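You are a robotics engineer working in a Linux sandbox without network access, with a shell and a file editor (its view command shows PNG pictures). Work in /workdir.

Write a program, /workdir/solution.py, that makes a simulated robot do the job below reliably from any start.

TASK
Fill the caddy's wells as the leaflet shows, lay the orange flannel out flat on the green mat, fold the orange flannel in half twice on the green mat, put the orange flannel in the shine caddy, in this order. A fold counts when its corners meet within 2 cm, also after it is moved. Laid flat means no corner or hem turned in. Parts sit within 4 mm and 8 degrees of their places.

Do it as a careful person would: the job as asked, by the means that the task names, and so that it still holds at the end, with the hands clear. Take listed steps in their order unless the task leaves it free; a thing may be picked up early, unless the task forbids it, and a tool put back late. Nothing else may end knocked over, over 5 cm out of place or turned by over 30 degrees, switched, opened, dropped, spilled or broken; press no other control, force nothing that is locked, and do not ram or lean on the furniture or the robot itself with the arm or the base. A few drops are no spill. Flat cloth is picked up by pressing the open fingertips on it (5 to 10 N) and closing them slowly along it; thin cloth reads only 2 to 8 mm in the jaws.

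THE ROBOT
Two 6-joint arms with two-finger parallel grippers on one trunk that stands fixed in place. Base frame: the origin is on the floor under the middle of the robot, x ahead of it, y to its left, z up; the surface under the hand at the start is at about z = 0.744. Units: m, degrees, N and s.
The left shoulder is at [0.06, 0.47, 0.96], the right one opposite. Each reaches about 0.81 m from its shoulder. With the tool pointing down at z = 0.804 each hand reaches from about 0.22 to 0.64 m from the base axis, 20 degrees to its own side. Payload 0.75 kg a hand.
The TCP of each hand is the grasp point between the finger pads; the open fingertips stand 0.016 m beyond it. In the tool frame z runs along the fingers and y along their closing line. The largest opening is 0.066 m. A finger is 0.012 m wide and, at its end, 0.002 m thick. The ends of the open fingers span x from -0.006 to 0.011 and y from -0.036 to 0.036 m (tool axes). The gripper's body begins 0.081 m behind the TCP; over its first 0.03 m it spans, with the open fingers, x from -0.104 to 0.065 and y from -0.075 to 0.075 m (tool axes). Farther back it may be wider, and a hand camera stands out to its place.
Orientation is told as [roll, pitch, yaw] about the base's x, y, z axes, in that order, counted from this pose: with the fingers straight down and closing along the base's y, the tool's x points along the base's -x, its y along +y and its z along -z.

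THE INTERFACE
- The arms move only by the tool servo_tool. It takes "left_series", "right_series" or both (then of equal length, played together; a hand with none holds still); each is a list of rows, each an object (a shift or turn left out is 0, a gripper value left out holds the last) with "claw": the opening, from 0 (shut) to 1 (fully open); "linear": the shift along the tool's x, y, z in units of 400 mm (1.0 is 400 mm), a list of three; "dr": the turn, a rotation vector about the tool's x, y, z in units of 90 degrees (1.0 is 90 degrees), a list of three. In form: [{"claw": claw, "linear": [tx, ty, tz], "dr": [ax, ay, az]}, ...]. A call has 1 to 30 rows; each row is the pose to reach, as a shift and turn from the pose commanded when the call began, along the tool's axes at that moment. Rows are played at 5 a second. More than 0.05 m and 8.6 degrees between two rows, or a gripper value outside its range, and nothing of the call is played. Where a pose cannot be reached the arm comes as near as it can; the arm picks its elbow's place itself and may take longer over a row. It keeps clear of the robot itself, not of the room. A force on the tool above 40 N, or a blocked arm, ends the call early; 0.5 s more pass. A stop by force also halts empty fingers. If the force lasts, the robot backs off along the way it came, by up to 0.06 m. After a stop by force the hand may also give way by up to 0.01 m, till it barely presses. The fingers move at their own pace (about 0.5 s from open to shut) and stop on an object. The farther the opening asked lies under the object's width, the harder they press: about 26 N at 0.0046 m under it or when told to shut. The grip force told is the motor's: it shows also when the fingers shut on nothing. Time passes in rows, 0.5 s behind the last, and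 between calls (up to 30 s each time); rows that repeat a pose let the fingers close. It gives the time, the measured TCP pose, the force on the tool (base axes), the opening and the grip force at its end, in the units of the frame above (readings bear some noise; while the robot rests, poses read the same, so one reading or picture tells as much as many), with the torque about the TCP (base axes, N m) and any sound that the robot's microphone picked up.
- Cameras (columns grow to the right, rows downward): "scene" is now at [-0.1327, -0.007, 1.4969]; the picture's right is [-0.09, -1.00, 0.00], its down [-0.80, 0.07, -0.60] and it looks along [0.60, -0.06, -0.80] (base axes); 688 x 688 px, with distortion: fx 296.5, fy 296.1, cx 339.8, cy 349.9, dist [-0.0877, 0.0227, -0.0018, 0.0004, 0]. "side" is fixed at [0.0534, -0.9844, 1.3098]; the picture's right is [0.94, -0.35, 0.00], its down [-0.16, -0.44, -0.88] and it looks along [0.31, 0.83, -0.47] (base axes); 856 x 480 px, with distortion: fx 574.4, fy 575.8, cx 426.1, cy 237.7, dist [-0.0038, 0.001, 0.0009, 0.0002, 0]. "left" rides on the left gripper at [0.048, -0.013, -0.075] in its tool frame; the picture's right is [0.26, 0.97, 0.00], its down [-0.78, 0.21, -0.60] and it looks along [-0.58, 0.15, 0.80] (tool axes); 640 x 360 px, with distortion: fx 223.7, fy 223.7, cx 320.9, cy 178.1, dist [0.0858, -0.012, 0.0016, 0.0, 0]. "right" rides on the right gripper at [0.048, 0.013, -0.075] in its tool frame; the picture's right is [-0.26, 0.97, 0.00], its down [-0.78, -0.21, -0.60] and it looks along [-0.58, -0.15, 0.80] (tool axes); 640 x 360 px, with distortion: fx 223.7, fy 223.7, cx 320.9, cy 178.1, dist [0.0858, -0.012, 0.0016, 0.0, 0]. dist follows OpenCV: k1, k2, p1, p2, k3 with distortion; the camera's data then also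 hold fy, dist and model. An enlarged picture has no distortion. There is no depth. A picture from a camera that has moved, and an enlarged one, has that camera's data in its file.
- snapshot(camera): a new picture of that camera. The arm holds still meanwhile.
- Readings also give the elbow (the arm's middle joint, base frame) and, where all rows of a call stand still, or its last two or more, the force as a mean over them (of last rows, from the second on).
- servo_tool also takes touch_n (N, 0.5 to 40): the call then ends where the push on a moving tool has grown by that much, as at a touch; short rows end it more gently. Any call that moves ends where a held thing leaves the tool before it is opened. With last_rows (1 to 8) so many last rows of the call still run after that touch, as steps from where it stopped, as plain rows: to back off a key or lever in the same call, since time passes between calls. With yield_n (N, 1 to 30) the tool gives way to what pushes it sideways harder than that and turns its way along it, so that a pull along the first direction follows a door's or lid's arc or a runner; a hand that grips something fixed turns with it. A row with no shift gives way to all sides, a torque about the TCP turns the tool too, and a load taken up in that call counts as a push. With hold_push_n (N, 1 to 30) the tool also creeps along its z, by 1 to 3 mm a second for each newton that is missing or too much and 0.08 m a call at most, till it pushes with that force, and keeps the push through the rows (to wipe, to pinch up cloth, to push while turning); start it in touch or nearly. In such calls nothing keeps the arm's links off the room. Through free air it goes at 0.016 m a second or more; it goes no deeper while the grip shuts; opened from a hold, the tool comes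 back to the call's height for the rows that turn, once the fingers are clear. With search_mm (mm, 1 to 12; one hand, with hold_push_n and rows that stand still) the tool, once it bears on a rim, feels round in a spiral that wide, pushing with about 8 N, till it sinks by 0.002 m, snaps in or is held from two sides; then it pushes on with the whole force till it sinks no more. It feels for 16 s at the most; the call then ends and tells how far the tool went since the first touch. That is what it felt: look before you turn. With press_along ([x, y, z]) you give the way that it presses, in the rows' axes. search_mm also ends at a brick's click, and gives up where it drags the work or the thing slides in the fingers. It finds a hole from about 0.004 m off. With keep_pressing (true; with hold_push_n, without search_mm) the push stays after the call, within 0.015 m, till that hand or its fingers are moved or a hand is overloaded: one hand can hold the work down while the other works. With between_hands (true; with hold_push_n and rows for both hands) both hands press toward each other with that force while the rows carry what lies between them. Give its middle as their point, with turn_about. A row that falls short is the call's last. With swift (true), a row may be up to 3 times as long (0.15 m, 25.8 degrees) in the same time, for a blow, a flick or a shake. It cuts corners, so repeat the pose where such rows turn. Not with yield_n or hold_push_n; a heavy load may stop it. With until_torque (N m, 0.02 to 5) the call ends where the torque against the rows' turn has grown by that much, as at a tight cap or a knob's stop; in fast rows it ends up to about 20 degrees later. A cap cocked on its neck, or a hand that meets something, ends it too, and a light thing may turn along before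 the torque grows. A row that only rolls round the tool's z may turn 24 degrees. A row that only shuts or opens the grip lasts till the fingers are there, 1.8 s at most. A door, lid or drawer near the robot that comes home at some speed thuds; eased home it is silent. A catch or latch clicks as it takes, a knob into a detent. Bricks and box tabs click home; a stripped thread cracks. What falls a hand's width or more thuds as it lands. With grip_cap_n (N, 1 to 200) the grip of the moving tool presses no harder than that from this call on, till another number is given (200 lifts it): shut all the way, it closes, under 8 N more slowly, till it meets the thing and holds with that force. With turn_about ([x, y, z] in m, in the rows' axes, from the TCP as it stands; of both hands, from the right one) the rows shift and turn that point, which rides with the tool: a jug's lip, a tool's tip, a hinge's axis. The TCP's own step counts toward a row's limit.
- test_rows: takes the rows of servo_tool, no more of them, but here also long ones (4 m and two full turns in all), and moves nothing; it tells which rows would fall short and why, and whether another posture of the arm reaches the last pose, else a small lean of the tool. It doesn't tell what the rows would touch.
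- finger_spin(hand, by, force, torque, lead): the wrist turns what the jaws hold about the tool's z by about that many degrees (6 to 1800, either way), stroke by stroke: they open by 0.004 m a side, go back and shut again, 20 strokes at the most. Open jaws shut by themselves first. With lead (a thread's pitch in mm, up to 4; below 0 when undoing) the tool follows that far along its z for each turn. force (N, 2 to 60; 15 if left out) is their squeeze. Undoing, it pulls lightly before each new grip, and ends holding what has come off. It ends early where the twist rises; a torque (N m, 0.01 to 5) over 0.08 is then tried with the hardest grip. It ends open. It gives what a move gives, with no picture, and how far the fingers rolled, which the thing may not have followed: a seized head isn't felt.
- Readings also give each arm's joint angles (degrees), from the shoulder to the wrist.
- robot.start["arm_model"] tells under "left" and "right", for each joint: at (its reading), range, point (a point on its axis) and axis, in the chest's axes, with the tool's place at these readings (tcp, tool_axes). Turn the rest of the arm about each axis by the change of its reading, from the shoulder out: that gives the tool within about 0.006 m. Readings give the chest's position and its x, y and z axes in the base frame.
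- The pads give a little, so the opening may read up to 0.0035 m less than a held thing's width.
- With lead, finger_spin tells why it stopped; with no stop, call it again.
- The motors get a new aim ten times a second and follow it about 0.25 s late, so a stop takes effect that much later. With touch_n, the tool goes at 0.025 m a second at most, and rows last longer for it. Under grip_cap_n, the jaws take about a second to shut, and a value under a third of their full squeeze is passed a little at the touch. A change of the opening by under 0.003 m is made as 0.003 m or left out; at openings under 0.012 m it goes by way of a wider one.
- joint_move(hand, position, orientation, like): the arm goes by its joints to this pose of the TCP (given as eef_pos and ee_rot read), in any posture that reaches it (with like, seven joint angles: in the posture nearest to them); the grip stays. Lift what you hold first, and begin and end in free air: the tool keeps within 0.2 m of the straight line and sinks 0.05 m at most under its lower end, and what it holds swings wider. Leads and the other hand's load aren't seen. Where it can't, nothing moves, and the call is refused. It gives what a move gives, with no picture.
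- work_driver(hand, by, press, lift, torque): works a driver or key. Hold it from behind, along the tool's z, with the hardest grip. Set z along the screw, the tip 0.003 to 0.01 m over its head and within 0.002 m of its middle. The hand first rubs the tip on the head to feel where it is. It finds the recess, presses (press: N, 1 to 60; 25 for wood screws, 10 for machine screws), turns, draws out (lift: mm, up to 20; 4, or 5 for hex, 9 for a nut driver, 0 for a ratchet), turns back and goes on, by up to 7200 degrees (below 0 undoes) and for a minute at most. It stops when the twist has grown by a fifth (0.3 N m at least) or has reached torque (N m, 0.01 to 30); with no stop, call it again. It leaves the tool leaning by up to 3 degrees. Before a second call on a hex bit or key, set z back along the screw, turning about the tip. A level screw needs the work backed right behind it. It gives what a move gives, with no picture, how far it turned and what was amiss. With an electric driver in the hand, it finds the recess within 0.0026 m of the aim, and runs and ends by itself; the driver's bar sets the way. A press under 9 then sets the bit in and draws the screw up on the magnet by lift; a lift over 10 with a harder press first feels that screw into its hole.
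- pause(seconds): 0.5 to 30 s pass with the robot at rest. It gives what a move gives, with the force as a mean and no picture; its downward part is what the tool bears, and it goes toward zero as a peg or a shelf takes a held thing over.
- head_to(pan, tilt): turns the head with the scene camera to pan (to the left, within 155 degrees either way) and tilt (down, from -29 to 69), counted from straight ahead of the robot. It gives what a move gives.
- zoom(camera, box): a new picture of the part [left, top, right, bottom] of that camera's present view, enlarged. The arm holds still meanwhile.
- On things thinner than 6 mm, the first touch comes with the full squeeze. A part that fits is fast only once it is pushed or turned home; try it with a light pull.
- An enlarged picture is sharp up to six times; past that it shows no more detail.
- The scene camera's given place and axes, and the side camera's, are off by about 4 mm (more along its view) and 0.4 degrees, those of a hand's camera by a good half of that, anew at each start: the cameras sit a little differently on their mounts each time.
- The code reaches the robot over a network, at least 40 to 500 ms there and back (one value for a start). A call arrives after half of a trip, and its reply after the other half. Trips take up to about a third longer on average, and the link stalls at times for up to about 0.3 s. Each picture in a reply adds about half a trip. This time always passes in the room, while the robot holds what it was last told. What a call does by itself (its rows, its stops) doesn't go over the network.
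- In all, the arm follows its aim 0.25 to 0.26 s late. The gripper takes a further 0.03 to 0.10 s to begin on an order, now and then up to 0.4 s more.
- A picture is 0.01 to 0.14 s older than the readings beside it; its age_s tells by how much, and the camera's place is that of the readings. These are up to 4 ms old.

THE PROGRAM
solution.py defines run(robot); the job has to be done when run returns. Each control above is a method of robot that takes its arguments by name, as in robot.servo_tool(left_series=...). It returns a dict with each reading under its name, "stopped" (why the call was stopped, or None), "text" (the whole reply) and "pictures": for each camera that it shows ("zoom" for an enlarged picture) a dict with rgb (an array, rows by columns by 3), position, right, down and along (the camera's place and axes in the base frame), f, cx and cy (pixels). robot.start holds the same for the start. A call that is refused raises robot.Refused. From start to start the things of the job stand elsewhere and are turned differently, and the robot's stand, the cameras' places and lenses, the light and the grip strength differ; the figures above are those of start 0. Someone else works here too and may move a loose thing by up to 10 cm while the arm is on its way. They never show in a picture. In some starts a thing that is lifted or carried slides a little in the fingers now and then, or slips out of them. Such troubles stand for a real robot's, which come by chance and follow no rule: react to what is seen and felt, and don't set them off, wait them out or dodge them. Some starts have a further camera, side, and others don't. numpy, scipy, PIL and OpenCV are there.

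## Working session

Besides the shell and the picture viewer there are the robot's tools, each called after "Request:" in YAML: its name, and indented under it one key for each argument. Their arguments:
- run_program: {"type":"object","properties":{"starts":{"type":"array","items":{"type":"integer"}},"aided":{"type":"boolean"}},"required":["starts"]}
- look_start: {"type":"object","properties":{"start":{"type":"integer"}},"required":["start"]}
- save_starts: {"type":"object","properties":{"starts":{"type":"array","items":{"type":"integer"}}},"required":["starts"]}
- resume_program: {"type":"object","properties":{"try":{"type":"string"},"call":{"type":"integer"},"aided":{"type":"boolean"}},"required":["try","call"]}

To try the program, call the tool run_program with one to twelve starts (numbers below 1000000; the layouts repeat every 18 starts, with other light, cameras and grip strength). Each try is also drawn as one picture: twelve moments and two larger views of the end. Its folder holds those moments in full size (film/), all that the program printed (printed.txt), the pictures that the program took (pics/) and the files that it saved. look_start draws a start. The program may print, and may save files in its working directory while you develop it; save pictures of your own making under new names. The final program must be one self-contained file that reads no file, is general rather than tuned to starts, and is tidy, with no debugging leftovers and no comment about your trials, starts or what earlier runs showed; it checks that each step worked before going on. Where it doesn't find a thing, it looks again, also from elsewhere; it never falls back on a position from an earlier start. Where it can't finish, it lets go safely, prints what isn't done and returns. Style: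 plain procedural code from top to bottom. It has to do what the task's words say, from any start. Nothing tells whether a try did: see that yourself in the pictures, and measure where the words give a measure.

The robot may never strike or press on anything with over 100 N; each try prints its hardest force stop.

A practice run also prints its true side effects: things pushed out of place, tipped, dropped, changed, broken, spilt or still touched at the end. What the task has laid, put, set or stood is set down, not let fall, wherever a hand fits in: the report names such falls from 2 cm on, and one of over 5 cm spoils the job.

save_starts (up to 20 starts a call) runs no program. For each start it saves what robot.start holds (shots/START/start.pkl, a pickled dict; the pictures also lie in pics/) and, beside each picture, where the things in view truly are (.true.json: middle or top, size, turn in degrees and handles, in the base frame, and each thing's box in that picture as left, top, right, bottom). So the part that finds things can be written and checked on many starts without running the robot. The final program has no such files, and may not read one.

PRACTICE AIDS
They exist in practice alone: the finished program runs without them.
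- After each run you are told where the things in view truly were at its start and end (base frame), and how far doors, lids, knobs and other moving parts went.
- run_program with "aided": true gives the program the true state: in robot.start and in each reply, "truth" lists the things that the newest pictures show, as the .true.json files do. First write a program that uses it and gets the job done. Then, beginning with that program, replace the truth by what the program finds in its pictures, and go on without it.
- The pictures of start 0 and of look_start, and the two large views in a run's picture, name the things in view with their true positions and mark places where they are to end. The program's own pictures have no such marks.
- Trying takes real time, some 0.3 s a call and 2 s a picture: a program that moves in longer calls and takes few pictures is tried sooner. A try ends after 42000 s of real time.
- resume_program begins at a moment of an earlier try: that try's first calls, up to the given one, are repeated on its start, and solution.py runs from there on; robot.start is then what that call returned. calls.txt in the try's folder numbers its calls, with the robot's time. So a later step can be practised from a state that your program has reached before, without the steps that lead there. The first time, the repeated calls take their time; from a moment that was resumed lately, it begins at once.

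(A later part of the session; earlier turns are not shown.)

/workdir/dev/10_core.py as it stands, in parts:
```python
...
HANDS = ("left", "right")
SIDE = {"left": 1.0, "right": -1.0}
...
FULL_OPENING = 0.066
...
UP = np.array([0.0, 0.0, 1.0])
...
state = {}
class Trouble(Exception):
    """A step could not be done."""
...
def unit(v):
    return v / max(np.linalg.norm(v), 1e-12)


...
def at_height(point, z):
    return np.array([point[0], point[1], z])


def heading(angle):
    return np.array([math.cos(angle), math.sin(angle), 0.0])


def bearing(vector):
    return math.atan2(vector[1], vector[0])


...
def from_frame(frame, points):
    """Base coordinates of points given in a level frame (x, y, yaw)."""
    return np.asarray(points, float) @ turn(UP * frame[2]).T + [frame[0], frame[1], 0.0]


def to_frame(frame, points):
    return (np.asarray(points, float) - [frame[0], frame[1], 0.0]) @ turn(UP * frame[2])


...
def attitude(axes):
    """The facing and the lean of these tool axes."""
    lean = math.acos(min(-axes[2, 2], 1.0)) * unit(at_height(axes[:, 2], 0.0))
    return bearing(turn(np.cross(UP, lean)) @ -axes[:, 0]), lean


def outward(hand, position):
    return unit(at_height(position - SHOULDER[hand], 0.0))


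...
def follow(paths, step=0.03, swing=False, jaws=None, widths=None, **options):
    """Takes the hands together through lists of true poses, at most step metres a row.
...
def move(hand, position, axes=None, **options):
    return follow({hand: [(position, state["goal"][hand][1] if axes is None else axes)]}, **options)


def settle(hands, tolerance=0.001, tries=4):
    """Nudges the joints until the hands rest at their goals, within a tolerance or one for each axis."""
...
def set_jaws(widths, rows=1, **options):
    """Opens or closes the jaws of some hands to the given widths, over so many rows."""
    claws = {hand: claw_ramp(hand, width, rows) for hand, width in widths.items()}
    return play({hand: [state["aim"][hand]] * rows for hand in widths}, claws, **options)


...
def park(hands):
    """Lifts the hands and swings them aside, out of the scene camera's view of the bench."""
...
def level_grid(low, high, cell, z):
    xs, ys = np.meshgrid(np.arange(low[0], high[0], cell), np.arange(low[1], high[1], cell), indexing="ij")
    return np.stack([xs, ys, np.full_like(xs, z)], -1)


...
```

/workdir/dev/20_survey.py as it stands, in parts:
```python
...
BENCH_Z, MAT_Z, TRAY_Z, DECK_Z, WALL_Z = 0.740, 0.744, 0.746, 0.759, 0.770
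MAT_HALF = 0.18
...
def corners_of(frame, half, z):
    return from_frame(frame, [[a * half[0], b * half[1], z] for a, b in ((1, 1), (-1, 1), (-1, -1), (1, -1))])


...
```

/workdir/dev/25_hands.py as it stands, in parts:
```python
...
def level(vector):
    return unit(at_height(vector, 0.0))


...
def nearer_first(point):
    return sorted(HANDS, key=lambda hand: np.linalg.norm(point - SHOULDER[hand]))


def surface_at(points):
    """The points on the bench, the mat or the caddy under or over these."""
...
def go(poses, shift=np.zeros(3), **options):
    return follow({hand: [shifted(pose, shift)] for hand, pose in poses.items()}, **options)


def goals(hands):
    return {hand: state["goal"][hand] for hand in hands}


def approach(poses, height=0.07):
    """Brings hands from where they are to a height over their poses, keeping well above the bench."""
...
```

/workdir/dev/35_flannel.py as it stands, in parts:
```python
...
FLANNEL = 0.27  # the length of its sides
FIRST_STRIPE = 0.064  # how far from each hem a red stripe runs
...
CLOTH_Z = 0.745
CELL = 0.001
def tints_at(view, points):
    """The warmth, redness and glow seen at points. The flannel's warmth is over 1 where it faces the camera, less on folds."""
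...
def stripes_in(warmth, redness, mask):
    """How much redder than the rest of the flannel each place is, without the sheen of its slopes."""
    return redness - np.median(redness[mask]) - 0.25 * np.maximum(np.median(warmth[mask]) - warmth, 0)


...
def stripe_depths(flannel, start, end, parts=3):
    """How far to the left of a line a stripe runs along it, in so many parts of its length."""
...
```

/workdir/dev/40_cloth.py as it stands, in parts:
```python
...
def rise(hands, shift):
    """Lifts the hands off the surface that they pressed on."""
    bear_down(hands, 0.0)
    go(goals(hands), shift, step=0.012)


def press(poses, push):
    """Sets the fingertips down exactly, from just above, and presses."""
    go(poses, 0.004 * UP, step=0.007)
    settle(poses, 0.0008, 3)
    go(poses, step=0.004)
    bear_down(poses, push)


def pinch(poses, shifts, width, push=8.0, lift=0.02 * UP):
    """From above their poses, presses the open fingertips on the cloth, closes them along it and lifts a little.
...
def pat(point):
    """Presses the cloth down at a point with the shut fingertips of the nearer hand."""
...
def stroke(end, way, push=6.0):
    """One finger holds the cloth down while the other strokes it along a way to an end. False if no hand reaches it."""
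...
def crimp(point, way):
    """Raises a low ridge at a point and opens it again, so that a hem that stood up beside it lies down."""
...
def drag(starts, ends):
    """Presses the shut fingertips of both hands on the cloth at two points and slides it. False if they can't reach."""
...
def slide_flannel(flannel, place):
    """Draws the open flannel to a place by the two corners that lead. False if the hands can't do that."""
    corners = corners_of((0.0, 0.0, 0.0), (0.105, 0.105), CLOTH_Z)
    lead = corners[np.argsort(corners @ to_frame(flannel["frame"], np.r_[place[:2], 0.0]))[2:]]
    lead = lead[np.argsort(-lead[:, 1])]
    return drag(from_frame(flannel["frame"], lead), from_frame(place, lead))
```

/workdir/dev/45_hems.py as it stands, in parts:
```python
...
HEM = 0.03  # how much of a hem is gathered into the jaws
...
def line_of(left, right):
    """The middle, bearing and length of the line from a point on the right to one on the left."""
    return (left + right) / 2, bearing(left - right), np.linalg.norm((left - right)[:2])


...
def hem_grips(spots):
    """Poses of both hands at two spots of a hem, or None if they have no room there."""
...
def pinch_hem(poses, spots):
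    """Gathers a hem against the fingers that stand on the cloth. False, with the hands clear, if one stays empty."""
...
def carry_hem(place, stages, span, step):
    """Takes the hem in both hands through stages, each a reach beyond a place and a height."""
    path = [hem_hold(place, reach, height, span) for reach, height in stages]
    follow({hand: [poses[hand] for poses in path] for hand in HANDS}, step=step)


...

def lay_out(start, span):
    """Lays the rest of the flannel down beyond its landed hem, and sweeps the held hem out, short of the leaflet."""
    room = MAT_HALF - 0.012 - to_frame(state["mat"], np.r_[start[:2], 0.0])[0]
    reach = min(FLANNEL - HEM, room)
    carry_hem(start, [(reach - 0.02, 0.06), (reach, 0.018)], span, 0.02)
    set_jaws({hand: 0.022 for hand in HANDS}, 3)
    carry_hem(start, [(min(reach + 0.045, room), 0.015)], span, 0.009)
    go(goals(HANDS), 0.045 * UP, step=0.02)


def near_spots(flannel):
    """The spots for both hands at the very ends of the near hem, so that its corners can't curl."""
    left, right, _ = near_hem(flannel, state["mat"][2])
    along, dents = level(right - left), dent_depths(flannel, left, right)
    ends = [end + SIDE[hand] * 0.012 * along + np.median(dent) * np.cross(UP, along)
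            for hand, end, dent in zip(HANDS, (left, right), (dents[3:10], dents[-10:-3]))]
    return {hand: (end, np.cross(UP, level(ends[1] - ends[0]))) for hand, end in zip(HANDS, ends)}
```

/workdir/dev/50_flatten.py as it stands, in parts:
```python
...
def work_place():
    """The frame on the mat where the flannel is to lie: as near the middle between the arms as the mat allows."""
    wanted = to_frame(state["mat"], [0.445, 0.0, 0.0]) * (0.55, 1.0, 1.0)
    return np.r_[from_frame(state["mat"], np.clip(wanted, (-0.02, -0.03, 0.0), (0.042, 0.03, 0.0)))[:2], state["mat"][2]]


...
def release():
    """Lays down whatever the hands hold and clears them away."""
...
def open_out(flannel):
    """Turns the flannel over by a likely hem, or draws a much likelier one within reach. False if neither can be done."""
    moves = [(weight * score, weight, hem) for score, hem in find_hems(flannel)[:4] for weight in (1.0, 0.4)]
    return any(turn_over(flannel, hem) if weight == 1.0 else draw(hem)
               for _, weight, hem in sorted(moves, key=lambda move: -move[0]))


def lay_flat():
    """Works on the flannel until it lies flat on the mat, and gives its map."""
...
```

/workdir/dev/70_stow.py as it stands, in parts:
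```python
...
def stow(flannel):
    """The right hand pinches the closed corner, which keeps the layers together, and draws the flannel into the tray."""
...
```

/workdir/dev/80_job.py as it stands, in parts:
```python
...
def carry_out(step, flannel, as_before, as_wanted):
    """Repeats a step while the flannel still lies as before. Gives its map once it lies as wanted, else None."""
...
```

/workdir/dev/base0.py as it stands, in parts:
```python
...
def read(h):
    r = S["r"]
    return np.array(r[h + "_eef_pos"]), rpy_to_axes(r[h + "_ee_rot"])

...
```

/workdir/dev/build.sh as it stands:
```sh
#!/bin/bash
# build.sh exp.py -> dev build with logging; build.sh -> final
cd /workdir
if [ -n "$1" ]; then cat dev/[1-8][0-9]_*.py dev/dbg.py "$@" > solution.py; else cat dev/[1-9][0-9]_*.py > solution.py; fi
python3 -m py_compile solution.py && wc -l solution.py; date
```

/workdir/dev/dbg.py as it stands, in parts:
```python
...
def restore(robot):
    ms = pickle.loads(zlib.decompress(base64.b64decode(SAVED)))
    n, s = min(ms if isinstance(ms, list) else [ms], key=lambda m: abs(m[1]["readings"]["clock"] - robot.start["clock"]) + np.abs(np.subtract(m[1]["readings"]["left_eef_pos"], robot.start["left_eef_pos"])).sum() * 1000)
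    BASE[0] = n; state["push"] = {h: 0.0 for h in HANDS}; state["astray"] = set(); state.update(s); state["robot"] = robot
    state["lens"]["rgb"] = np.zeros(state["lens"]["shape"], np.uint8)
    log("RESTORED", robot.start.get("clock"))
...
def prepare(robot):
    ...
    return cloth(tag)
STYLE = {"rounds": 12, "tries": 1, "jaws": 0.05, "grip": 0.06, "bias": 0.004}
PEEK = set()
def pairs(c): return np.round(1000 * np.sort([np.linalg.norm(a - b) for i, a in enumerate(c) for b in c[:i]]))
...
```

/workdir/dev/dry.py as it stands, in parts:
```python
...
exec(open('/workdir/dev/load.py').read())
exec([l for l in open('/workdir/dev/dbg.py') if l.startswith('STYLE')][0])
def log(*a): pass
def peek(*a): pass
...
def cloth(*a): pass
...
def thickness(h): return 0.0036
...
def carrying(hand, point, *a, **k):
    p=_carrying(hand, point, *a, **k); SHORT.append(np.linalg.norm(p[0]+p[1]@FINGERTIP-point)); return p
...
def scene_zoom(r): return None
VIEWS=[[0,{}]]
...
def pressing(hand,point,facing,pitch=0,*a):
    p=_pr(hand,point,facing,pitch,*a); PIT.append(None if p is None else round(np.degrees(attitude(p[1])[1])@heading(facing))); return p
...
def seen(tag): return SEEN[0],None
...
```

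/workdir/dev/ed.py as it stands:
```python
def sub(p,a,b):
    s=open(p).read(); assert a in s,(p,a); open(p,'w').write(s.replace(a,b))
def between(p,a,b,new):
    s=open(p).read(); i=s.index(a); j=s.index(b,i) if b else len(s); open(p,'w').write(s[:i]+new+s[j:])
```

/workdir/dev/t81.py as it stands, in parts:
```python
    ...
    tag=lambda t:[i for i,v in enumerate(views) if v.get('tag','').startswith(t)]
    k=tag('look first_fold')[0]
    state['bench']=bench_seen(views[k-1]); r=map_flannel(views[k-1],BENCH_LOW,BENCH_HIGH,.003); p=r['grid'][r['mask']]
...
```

View /workdir/pics/m.png

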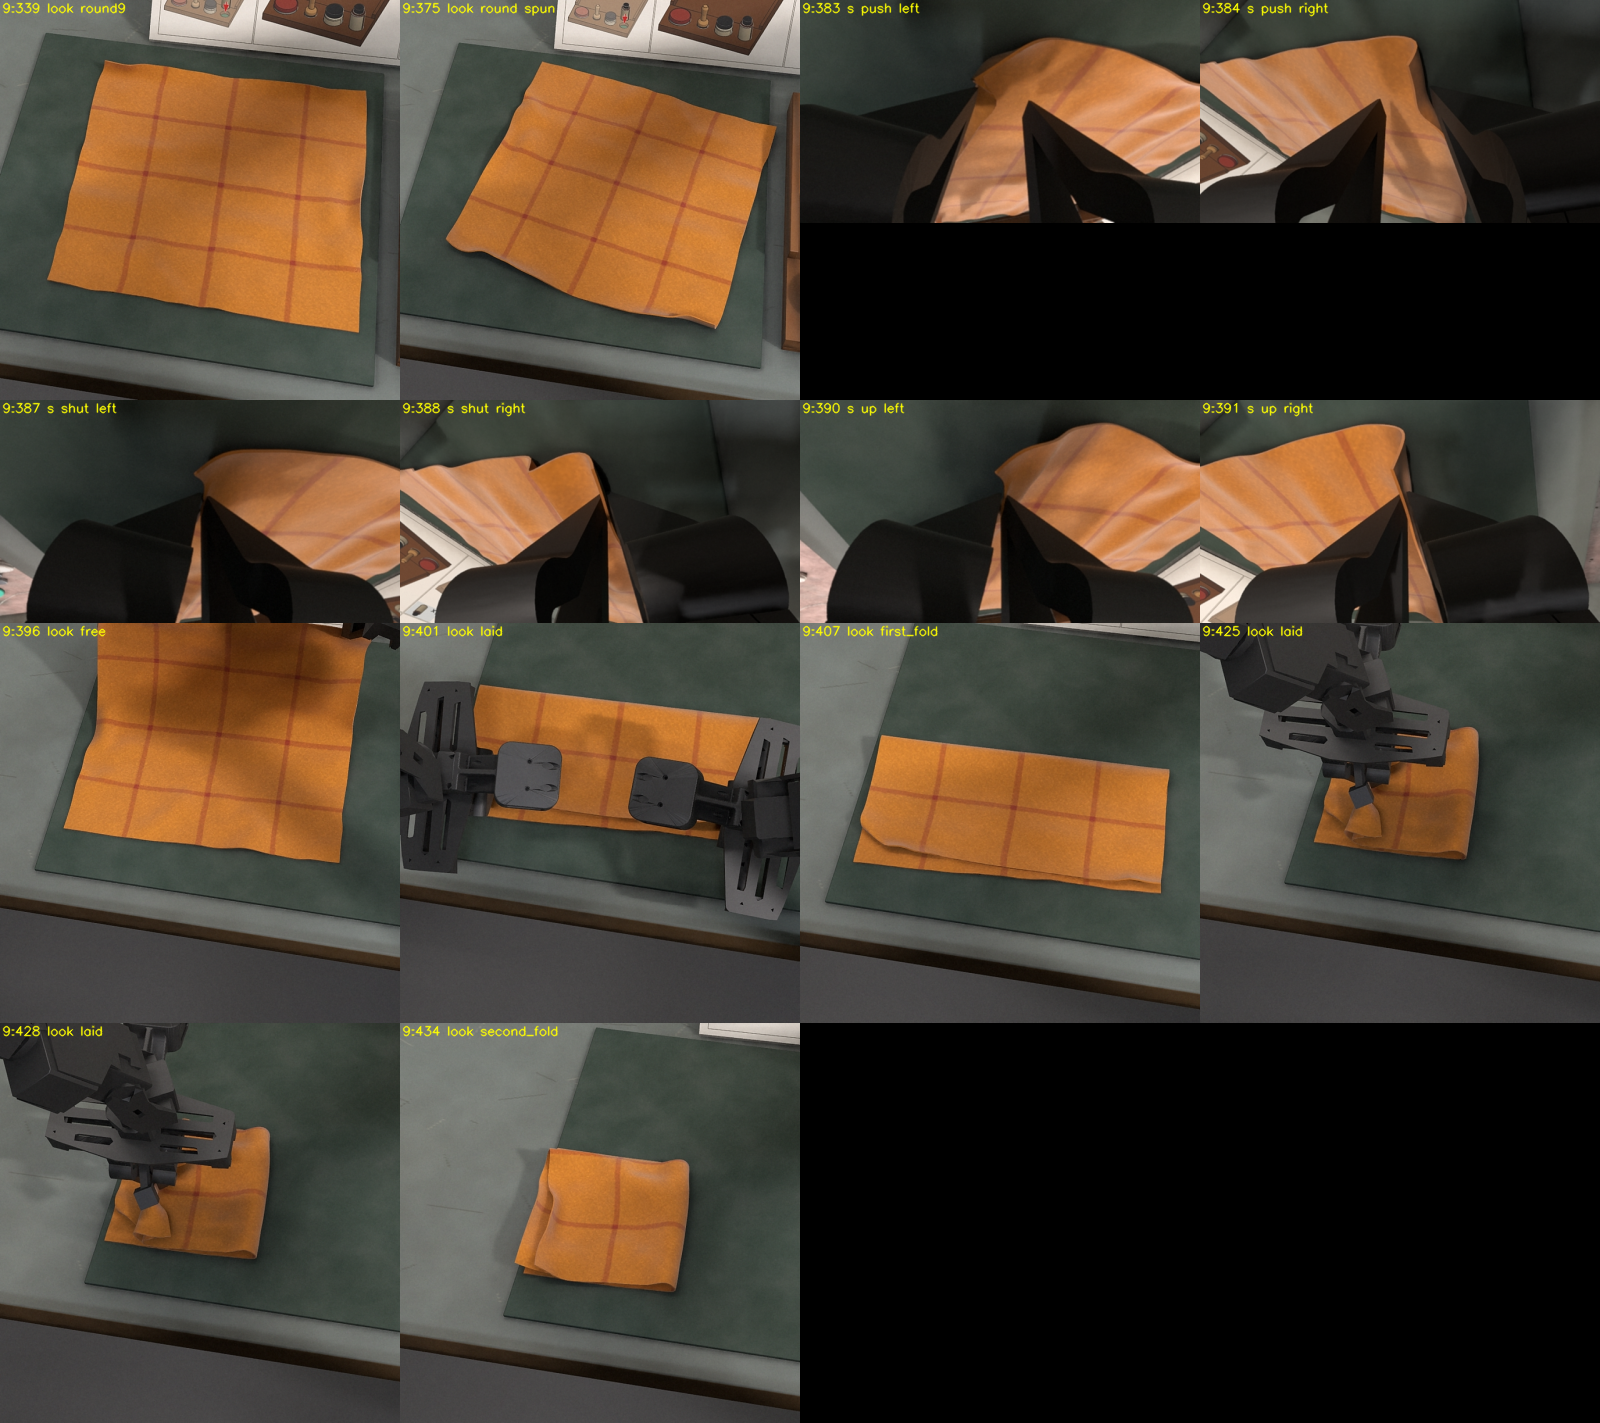

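```bash
cd /workdir; sed -i "s/^    k=tag('look first_fold')\[0\]/    if not tag('look first_fold'): continue\n    k=tag('look first_fold')[0]/" dev/t81.py; python3 dev/t81.py runs/100_* runs/101_start{3,5,7,9,11,12,14,19,22,26,31}
```

```text
100_start11   | body   5 (A moved   6) flap  -4 z 17 | body  11 (A moved -17) flap   7 z 17 [67. 71. 73. 74. 74.]
100_start12   | body  -0 (A moved  -2) flap   4 z  6 | body   4 (A moved  -9) flap   8 z  8 [64. 66. 66. 66. 67.]
100_start19   | body -14 (A moved  -2) flap  18 z  8 | body -16 (A moved  -6) flap   9 z 17 [54. 53. 52. 51. 49.]
100_start26   | body -12 (A moved  -5) flap  17 z 19 | body -14 (A moved   1) flap  12 z  3 [52. 55. 56. 56. 58.]
100_start3    | body  -7 (A moved   1) flap   9 z  6 | body   5 (A moved  -9) flap   8 z  5 [57. 60. 62. 65. 65.]
100_start35   | body   4 (A moved  -8) flap  12 z  7 | body   2 (A moved  -6) flap  12 z  7 [60. 62. 62. 62. 62.]
100_start5    | body   8 (A moved   5) flap  -6 z  8 | body   6 (A moved -17) flap  10 z 27 [67. 69. 71. 72. 70.]
100_start7    | body -10 (A moved  -2) flap   1 z 20 | body -18 (A moved  -5) flap   9 z  5 [59. 61. 60. 58. 56.]
100_start9    | body  -3 (A moved  -7) flap  11 z  6 | body  -6 (A moved  -3) flap  15 z  7 [62. 62. 61. 60. 58.]
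101_start3    | body  -3 (A moved  -1) flap   6 z  4 | body   4 (A moved  -6) flap   1 z  5 [65. 66. 66. 66. 64.]
101_start5    | body  11 (A moved   3) flap  -5 z  8 | body   9 (A moved -14) flap   9 z  6 [70. 73. 74. 75. 73.]
101_start7    | body  -6 (A moved -12) flap  11 z  8 | body   1 (A moved  -5) flap   5 z 17 [62. 63. 63. 63. 62.]
101_start9    | body  -3 (A moved  -5) flap   8 z 16 | body -14 (A moved   0) flap  13 z  5 [59. 60. 60. 60. 59.]
101_start11   | body  -1 (A moved  -8) flap  11 z  4 | body   0 (A moved  -9) flap  18 z  5 [62. 63. 63. 63. 63.]
101_start12   | body   0 (A moved   0) flap  -4 z 14 | body   1 (A moved  -2) flap   1 z  5 [62. 67. 66. 64. 63.]
101_start14   | body -10 (A moved -21) flap  21 z  9 | body  -5 (A moved -11) flap  21 z  6 [62. 62. 62. 62. 60.]
101_start19   | body -16 (A moved -10) flap  11 z  9 | body -11 (A moved   1) flap   4 z  2 [58. 63. 65. 67. 66.]
101_start22   | body  -8 (A moved   0) flap   8 z 21 | body  -6 (A moved  -6) flap  10 z 11 [60. 60. 59. 60. 57.]
101_start26   | body  -9 (A moved  -7) flap  -1 z 17 | body   2 (A moved  -8) flap   3 z  7 [68. 68. 68. 69. 67.]
101_start31   | body  -6 (A moved   0) flap  -4 z 16 | body  -8 (A moved  -2) flap   9 z  6 [61. 64. 64. 64. 60.]
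```

View /workdir/pics/m.png

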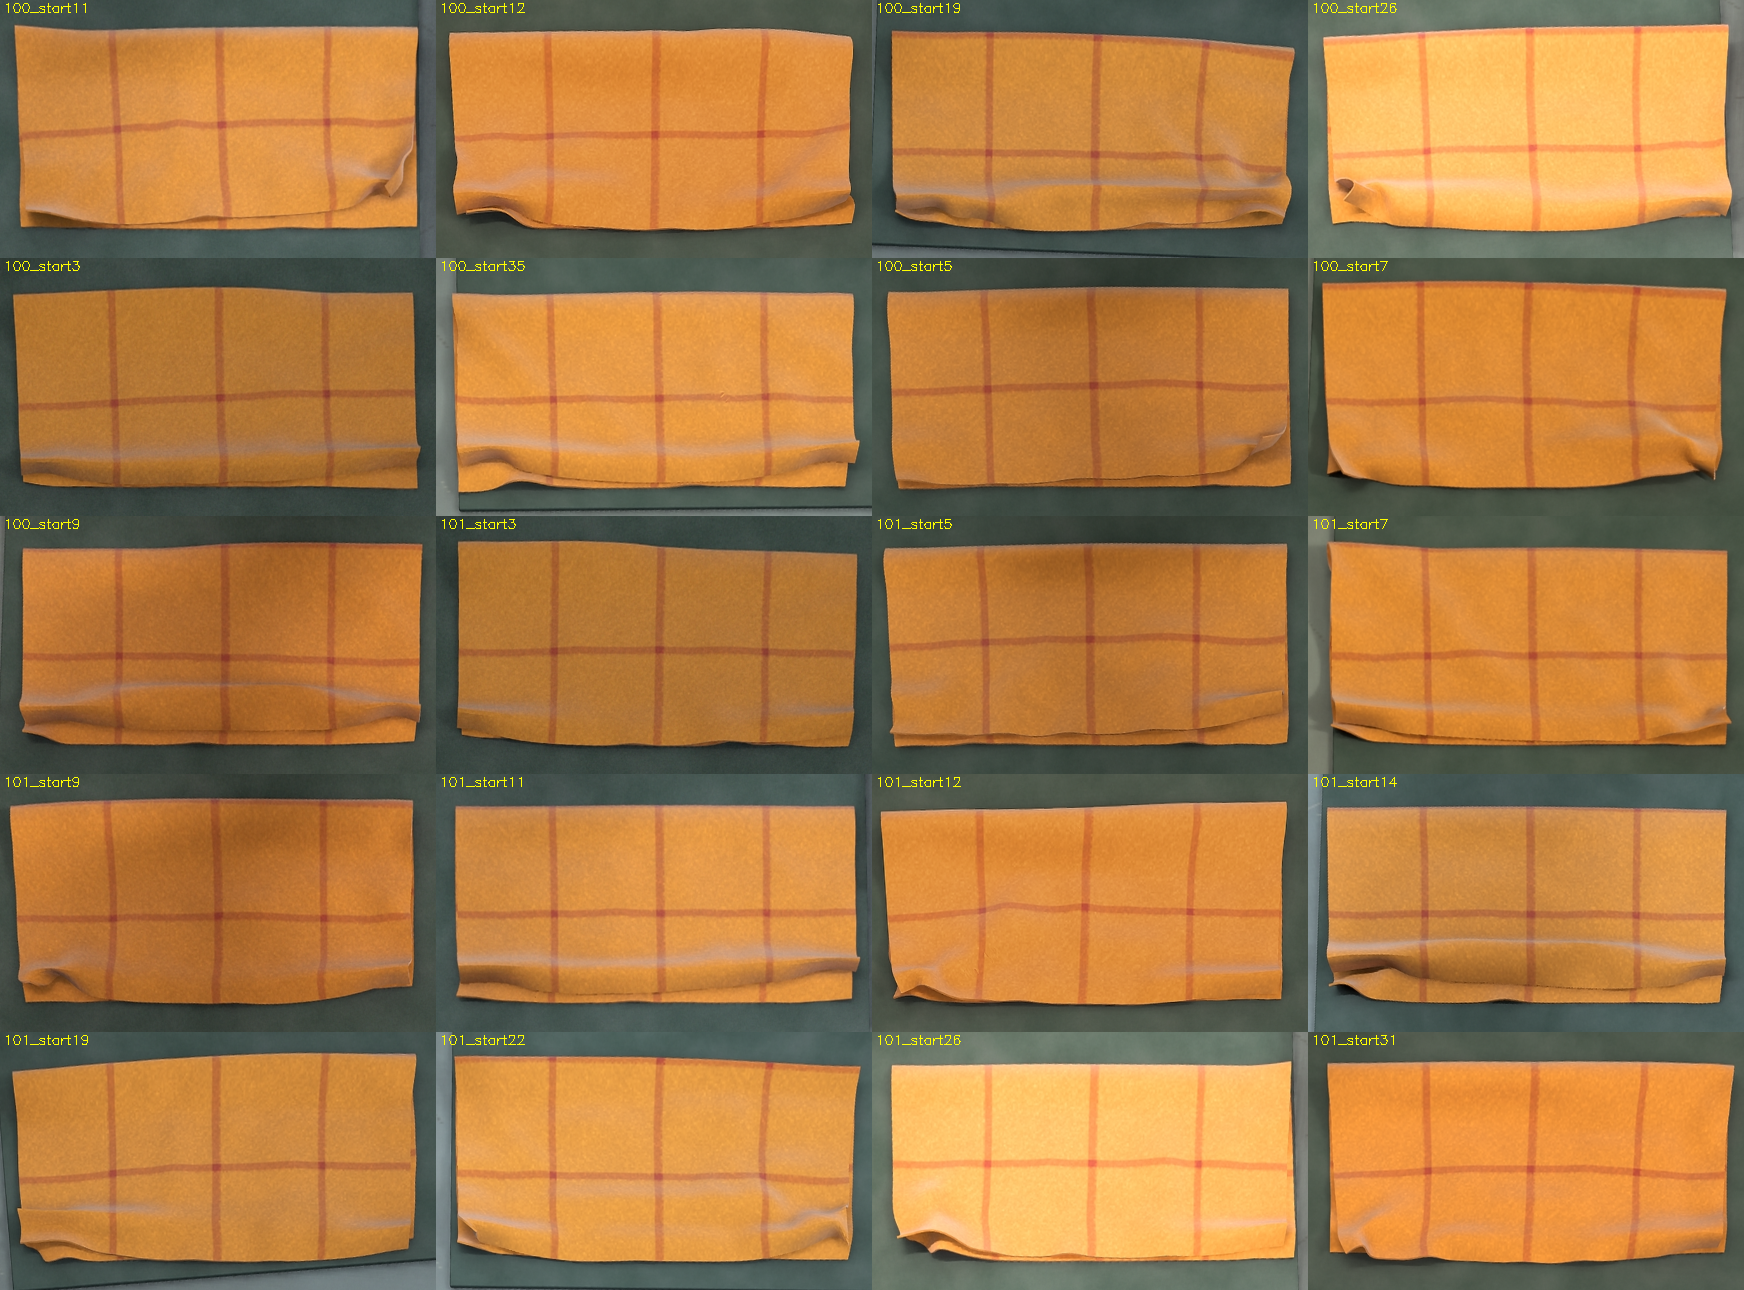

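```bash
cd /workdir
cp dev/60_fold.py dev/old_fold14.py
cat > dev/60_fold.py <<'E'


# ---------------------------------------------------------------- folding

# Reach from the near hem and height of both hands as they carry that hem onto the far one.
FOLD_PATH = ((0.06, 0.06), (0.1, 0.088), (0.14, 0.092), (0.175, 0.072), (0.2, 0.042), (0.215, 0.022), (0.228, 0.014))


def folding_hand():
    """The hand that reaches both ends of the doubled flannel best."""
    return "left" if state["mat"][1] > 0.04 else "right"


def fold_place():
    """The frame at the middle of the closed edge of the doubled flannel: on the mat, toward the folding hand."""
    room = MAT_HALF - np.array([FLANNEL / 4 + 0.025, FLANNEL / 2 + 0.01, 0.0])
    middle = np.clip(to_frame(state["mat"], [0.385, 0.09 * SIDE[folding_hand()], 0.0]), -room, room)
    return np.r_[from_frame(state["mat"], middle - [FLANNEL / 4, 0, 0])[:2], state["mat"][2]]


def top_corner(flannel, number, height):
    """Where a corner of the top layer belongs, at a height over the mat, as its stripes tell; and the ways along its hems."""
    before, corner, after = (flannel["box"][(number + k) % 4] for k in (-1, 0, 1))
    ways = level(after - corner), level(before - corner)
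    depths = np.r_[stripe_depths(flannel, corner + 0.115 * ways[1], corner + 0.025 * ways[1], 1),
                   stripe_depths(flannel, corner + 0.025 * ways[0], corner + 0.115 * ways[0], 1)]
    point = corner + (depths - FIRST_STRIPE + 0.003) @ ways
    point = point + height * (state["lens"]["position"] - point) / (state["lens"]["position"] - point)[2]
    log("TOP", number, np.round(1000 * depths), point)
    return point, ways


def first_fold(flannel):
    """Both hands pinch the ends of the near hem, carry it onto the far one and sweep the gathered flap over."""
    spots = near_spots(flannel)
    poses, span = hem_grips(spots), line_of(spots["left"][0], spots["right"][0])[2]
    if poses is None:
        slide_flannel(flannel, work_place()) or open_out(flannel)
    elif pinch_hem(poses, spots):
        middle, across, _ = line_of(*(top_corner(flannel, number, 0.0)[0] for number in (1, 2)))
        hem = np.r_[middle[:2], flannel["frame"][2]]
        hem[:2] = from_frame(hem, [0.0, to_frame(hem, (spots["left"][0] + spots["right"][0]) / 2)[1], 0.0])[:2]
        carry_hem(hem, FOLD_PATH, span, 0.015)
        peek(HANDS, "laid")
        sweep_hem(hem, FOLD_PATH[-1][0], span, 0.007)


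def is_doubled(flannel):
    """Whether the flannel lies folded once. The upper layer's stripe shows where its hem lies."""
    depths = stripe_depths(flannel, *flannel["box"][1:3])
    log("DOUBLED", depths)
    return (flannel["gaps"].max() < 0.025 and np.abs(flannel["sides"][::2] - FLANNEL - 0.005).max() < 0.018
            and np.abs(flannel["sides"][1::2] - FLANNEL / 2 - 0.01).max() < 0.02
            and np.abs(depths - FLANNEL / 2 + FIRST_STRIPE).max() < 0.018)


def draw_near(flannel):
    """Slides the doubled flannel by its closed edge to where one hand reaches all of it."""
    middle, across, _ = line_of(*flannel["box"][1:3])
    ends = [[0.03, 0.1, CLOTH_Z], [0.03, -0.1, CLOTH_Z]]
    if not drag(from_frame(np.r_[middle[:2], across - math.pi / 2], ends), from_frame(fold_place(), ends)):
        raise Trouble("the doubled flannel is out of reach")


def iron(flannel, number, height, hems):
    """Strokes a corner of the top layer out across one or both of its hems."""
    corner, ways = top_corner(flannel, number, height)
    for hem in hems:
        stroke(corner + 0.016 * ways[hem] + 0.002 * ways[1 - hem], -ways[1 - hem])


def covered(point):
    """The share of the mat round a point that the flannel covers, as the scene camera sees it."""
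    view = scene_zoom(corners_of(np.r_[point[:2], 0.0], (0.06, 0.06), CLOTH_Z))
    VIEWS[-1][1]["tag"] = "look near"
    return np.mean(tints_at(view, level_grid(point - 0.012, point + 0.012, CELL, CLOTH_Z))[0] > 0.6)


def shortfall(target, along, way):
    """How far the carried layers would end short of the hem that runs along from a target, as their stripe tells."""
    low, high = target + 0.04 * along - 0.08 * way - 0.065, target + 0.04 * along - 0.08 * way + 0.065
    grid = level_grid(low, high, CELL, CLOTH_Z + 0.01)
    warmth, redness, _ = tints_at(scene_zoom(corners_of(np.r_[(low + high)[:2] / 2, 0.0], (0.1, 0.1), CLOTH_Z)), grid)
    VIEWS[-1][1]["tag"] = "look laid"; cloth("laid")
    if np.mean(warmth > 0.9) < 0.1:
        return 0.0
    start = target - 0.025 * way
    depth = stripe_depths({"grid": grid, "stripes": stripes_in(warmth, redness, warmth > 0.9)},
                          start + 0.065 * along, start + 0.008 * along, 1)[0]
    log("STRIPE %.0f" % (1000 * depth + 25))
    return depth + 0.025 - FIRST_STRIPE


def second_fold(flannel):
    """One hand pinches both layers in the middle of the right hem and carries it onto the left one.

    The finger that stood outside the hem then sweeps the gathered flap over."""
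    hand, (beside, target, corner, far) = folding_hand(), flannel["box"]
    start, end = corner + STYLE["grip"] * unit(far - corner), target + STYLE["grip"] * unit(beside - target)
    way, facing, flap, width = level(end - start), bearing(far - corner), 0.044, 0.056
    pose = pressing(hand, start + (flap - width / 2) * way, facing, 0, 3.0 * way)
    if pose is None:
        raise Trouble("the flannel's hem is out of reach")

    def over(share, height, beyond=0.0, spread=0.0):
        point = at_height(start + flap * way + share * (end - start - 2 * flap * way) + beyond * way, MAT_Z + height)
        tilt = np.degrees(attitude(pose[1])[1] @ heading(facing)) * heading(facing)
        return carrying(hand, point + spread * carrying(hand, point + spread * way, facing, tilt)[1][:, 1], facing, tilt)

    approach({hand: pose})
    if not pinch({hand: pose}, {hand: (width / 2 + 0.001) * way}, width, 10.0, 0.02 * UP + 0.01 * way):
        return
    arc = [over(0.24, 0.066), over(0.47, 0.086), over(0.62, 0.084), over(0.8, 0.06), over(0.95, 0.03), over(1.0, 0.016)]
    follow({hand: arc}, step=0.015)
    settle([hand], 0.001, 2)
    share = covered(start + 0.03 * way + 0.02 * heading(facing))
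    log("THICK %.4f covered %.2f" % (thickness(hand), share))
    if share > 0.3:  # the lower layer stayed behind
        follow({hand: [*arc[-2::-1], over(0.1, 0.035), over(0.0, 0.014, -0.012)]}, step=0.015)
        move(hand, *over(0.0, 0.014, -0.032), step=0.004, jaws=0.04)
    else:
        more = np.clip(0.9 * shortfall(target, level(beside - target), way), -0.003, 0.03)
        move(hand, *over(1.0, 0.014, more), step=0.005)
        shortfall(target, level(beside - target), way)
        move(hand, *over(1.0, 0.014, more, 0.02), step=0.004, jaws=0.04)
        follow({hand: [over(1.0, 0.016, more + 0.022, 0.02), over(1.0, 0.012, more + 0.042, 0.02)]}, step=0.007)
    go(goals([hand]), 0.065 * UP, step=0.02)


def is_quartered(flannel):
    return flannel["gaps"].max() < 0.018 and np.abs(flannel["sides"] - FLANNEL / 2 - 0.005).max() < 0.02


def turn_packet(flannel):
    """Presses both fingertips on the twice folded flannel and turns it, so that its open corner faces the robot."""
    middle = surface_at(flannel["box"].mean(0))
    hand = nearer_first(middle)[0]
    facing = bearing(outward(hand, middle))
    path = [pressing(hand, middle, facing + angle) for angle in np.linspace(-math.pi / 4, math.pi / 4, 7)]
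    if None in path:
        raise Trouble("the folded flannel is out of reach")
    approach({hand: path[0]})
    go({hand: path[0]}, 0.03 * UP, step=0.02, jaws=FULL_OPENING)
    press({hand: path[0]}, 4.0)
    follow({hand: path[1:]}, step=0.008)
    rise([hand], 0.06 * UP)


def closed_corner(flannel):
    """The number of the corner where both folds meet. It lies far right, and to the right once it has been drawn."""
    return np.argmax(flannel["box"] @ heading(-1.17))


def press_corners(flannel):
    """Pats down the place where the four corners of the twice folded flannel meet, and looks at it again."""
    corner = flannel["box"][closed_corner(flannel) - 2]
    pat(corner + 0.018 * level(flannel["box"].mean(0) - corner))
    park(HANDS)
    return seen("look patted")[0]
E
cat > dev/ed_tmp.py <<'E'
exec(open('/workdir/dev/ed.py').read())
between('dev/45_hems.py','def lay_out(','def near_spots(','''def leaflet_room(start):
    """How far the hands may reach beyond a frame, short of the leaflet."""
    return MAT_HALF - 0.012 - to_frame(state["mat"], np.r_[start[:2], 0.0])[0]


def sweep_hem(start, reach, span, height):
    """Lets the hem go, so far beyond a frame, and sweeps its gathered flap over with the nearer fingers."""
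    set_jaws({hand: 0.022 for hand in HANDS}, 3)
    end = min(reach + 0.048, leaflet_room(start))
    carry_hem(start, [((reach + end) / 2, 0.015), (end, height)], span, 0.008)
    go(goals(HANDS), 0.045 * UP, step=0.02)


def lay_out(start, span):
    """Lays the rest of the flannel down beyond its landed hem."""
    reach = min(FLANNEL - HEM, leaflet_room(start))
    carry_hem(start, [(reach - 0.02, 0.06), (reach, 0.018)], span, 0.02)
    sweep_hem(start, reach, span, 0.01)


''')
sub('dev/dbg.py','"grip": 0.06','"grip": 0.075')
E
python3 dev/ed_tmp.py; cat dev/ed.py; sed -n 60,90p dev/dry.py
cat > dev/e52.py <<'E'

def after(tag):
    release()
    return seen("look " + tag)[0]

def folds(f):
    first_fold(f)
    f = after("first_fold")
    is_doubled(f)
    draw_near(f)
    f = after("drawn fold")
    iron(f, 0, 0.003, [1]); iron(f, 3, 0.003, [0])
    f = after("ironed fold")
    is_doubled(f)
    f = carry_out(second_fold, f, is_doubled, is_quartered) or seen("look second_fold")[0]
    turn_packet(f)
    f = after("turned fold")
    iron(f, 1, 0.007, [0])
    f = after("ironed a")
    iron(f, 1, 0.007, [1])
    f = after("ironed b")
    c, ways = top_corner(f, 1, 0.007)
    crimp(c + 0.02 * ways[0] + 0.025 * ways[1], ways[1])
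    f = after("crimped a")
    f = carry_out(stow, f, lambda f: f["middle"][1] > state["caddy"][1] + 0.2, is_stowed) or seen("look stow")[0]
    press_corners(f)
    log("PAIRS", pairs(cloth("end")))

@guarded
def run(robot):
    if "SAVED" in globals():
        restore(robot)
    else:
        prepare(robot)
    PEEK.update(["laid"])
    STYLE["rounds"] = 10
    folds(lay_flat())
E
dev/build.sh dev/_state.py dev/e52.py
```

```text
def sub(p,a,b):
    s=open(p).read(); assert a in s,(p,a); open(p,'w').write(s.replace(a,b))
def between(p,a,b,new):
    s=open(p).read(); i=s.index(a); j=s.index(b,i) if b else len(s); open(p,'w').write(s[:i]+new+s[j:])
        try:
            if name=='f1': first_fold(rect(work_place(),.27,.27))
            if name=='turn': print(turn_over(rect((.45,.1,.3),.15,.2),np.linspace([.36,.14+lane()[1],CLOTH_Z],[.34,-.1+lane()[1],CLOTH_Z],240)),end=' '); release()
            if name=='far': print(turn_over(rect((.45,.1,.3),.15,.2),np.linspace([.49,-.1,CLOTH_Z],[.5,.16,CLOTH_Z],260)),end=' '); release()
            if name=='side': print(turn_over(rect((.45,.1,.3),.15,.2),np.linspace([.51,.1,CLOTH_Z],[.3,.03,CLOTH_Z],230)),end=' '); release()
            if name=='side2': print(turn_over(rect((.45,.1,.3),.15,.2),np.linspace([.3,-.03,CLOTH_Z],[.51,0,CLOTH_Z],230)),end=' '); release()
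            if name=='draw': print(draw(np.linspace([.46,.38,CLOTH_Z],[.58,.2,CLOTH_Z],220)),end=' '); release()
            if name=='hang': hang_out(rect((.45,.1,.3),.15,.2)); release()
            if name=='slide': print(slide_flannel(rect(work_place()-[.025,0,0],.27,.27),work_place()),end=' ')
            if name=='f2': x,y,yaw=fold_place(); SEEN[0]=quarter(); second_fold(rect((x+.0675,y,yaw),.135,.27))
            if name=='stow': press_corners(quarter()); stow(quarter())
            park(HANDS)
        except Exception as e:
            import traceback; print('ERR',traceback.format_exc()[-300:])
        report('%s %2d %s'%(name,n,PIT[-4:])); PIT.clear()
2478 solution.py
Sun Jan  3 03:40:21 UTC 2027
```

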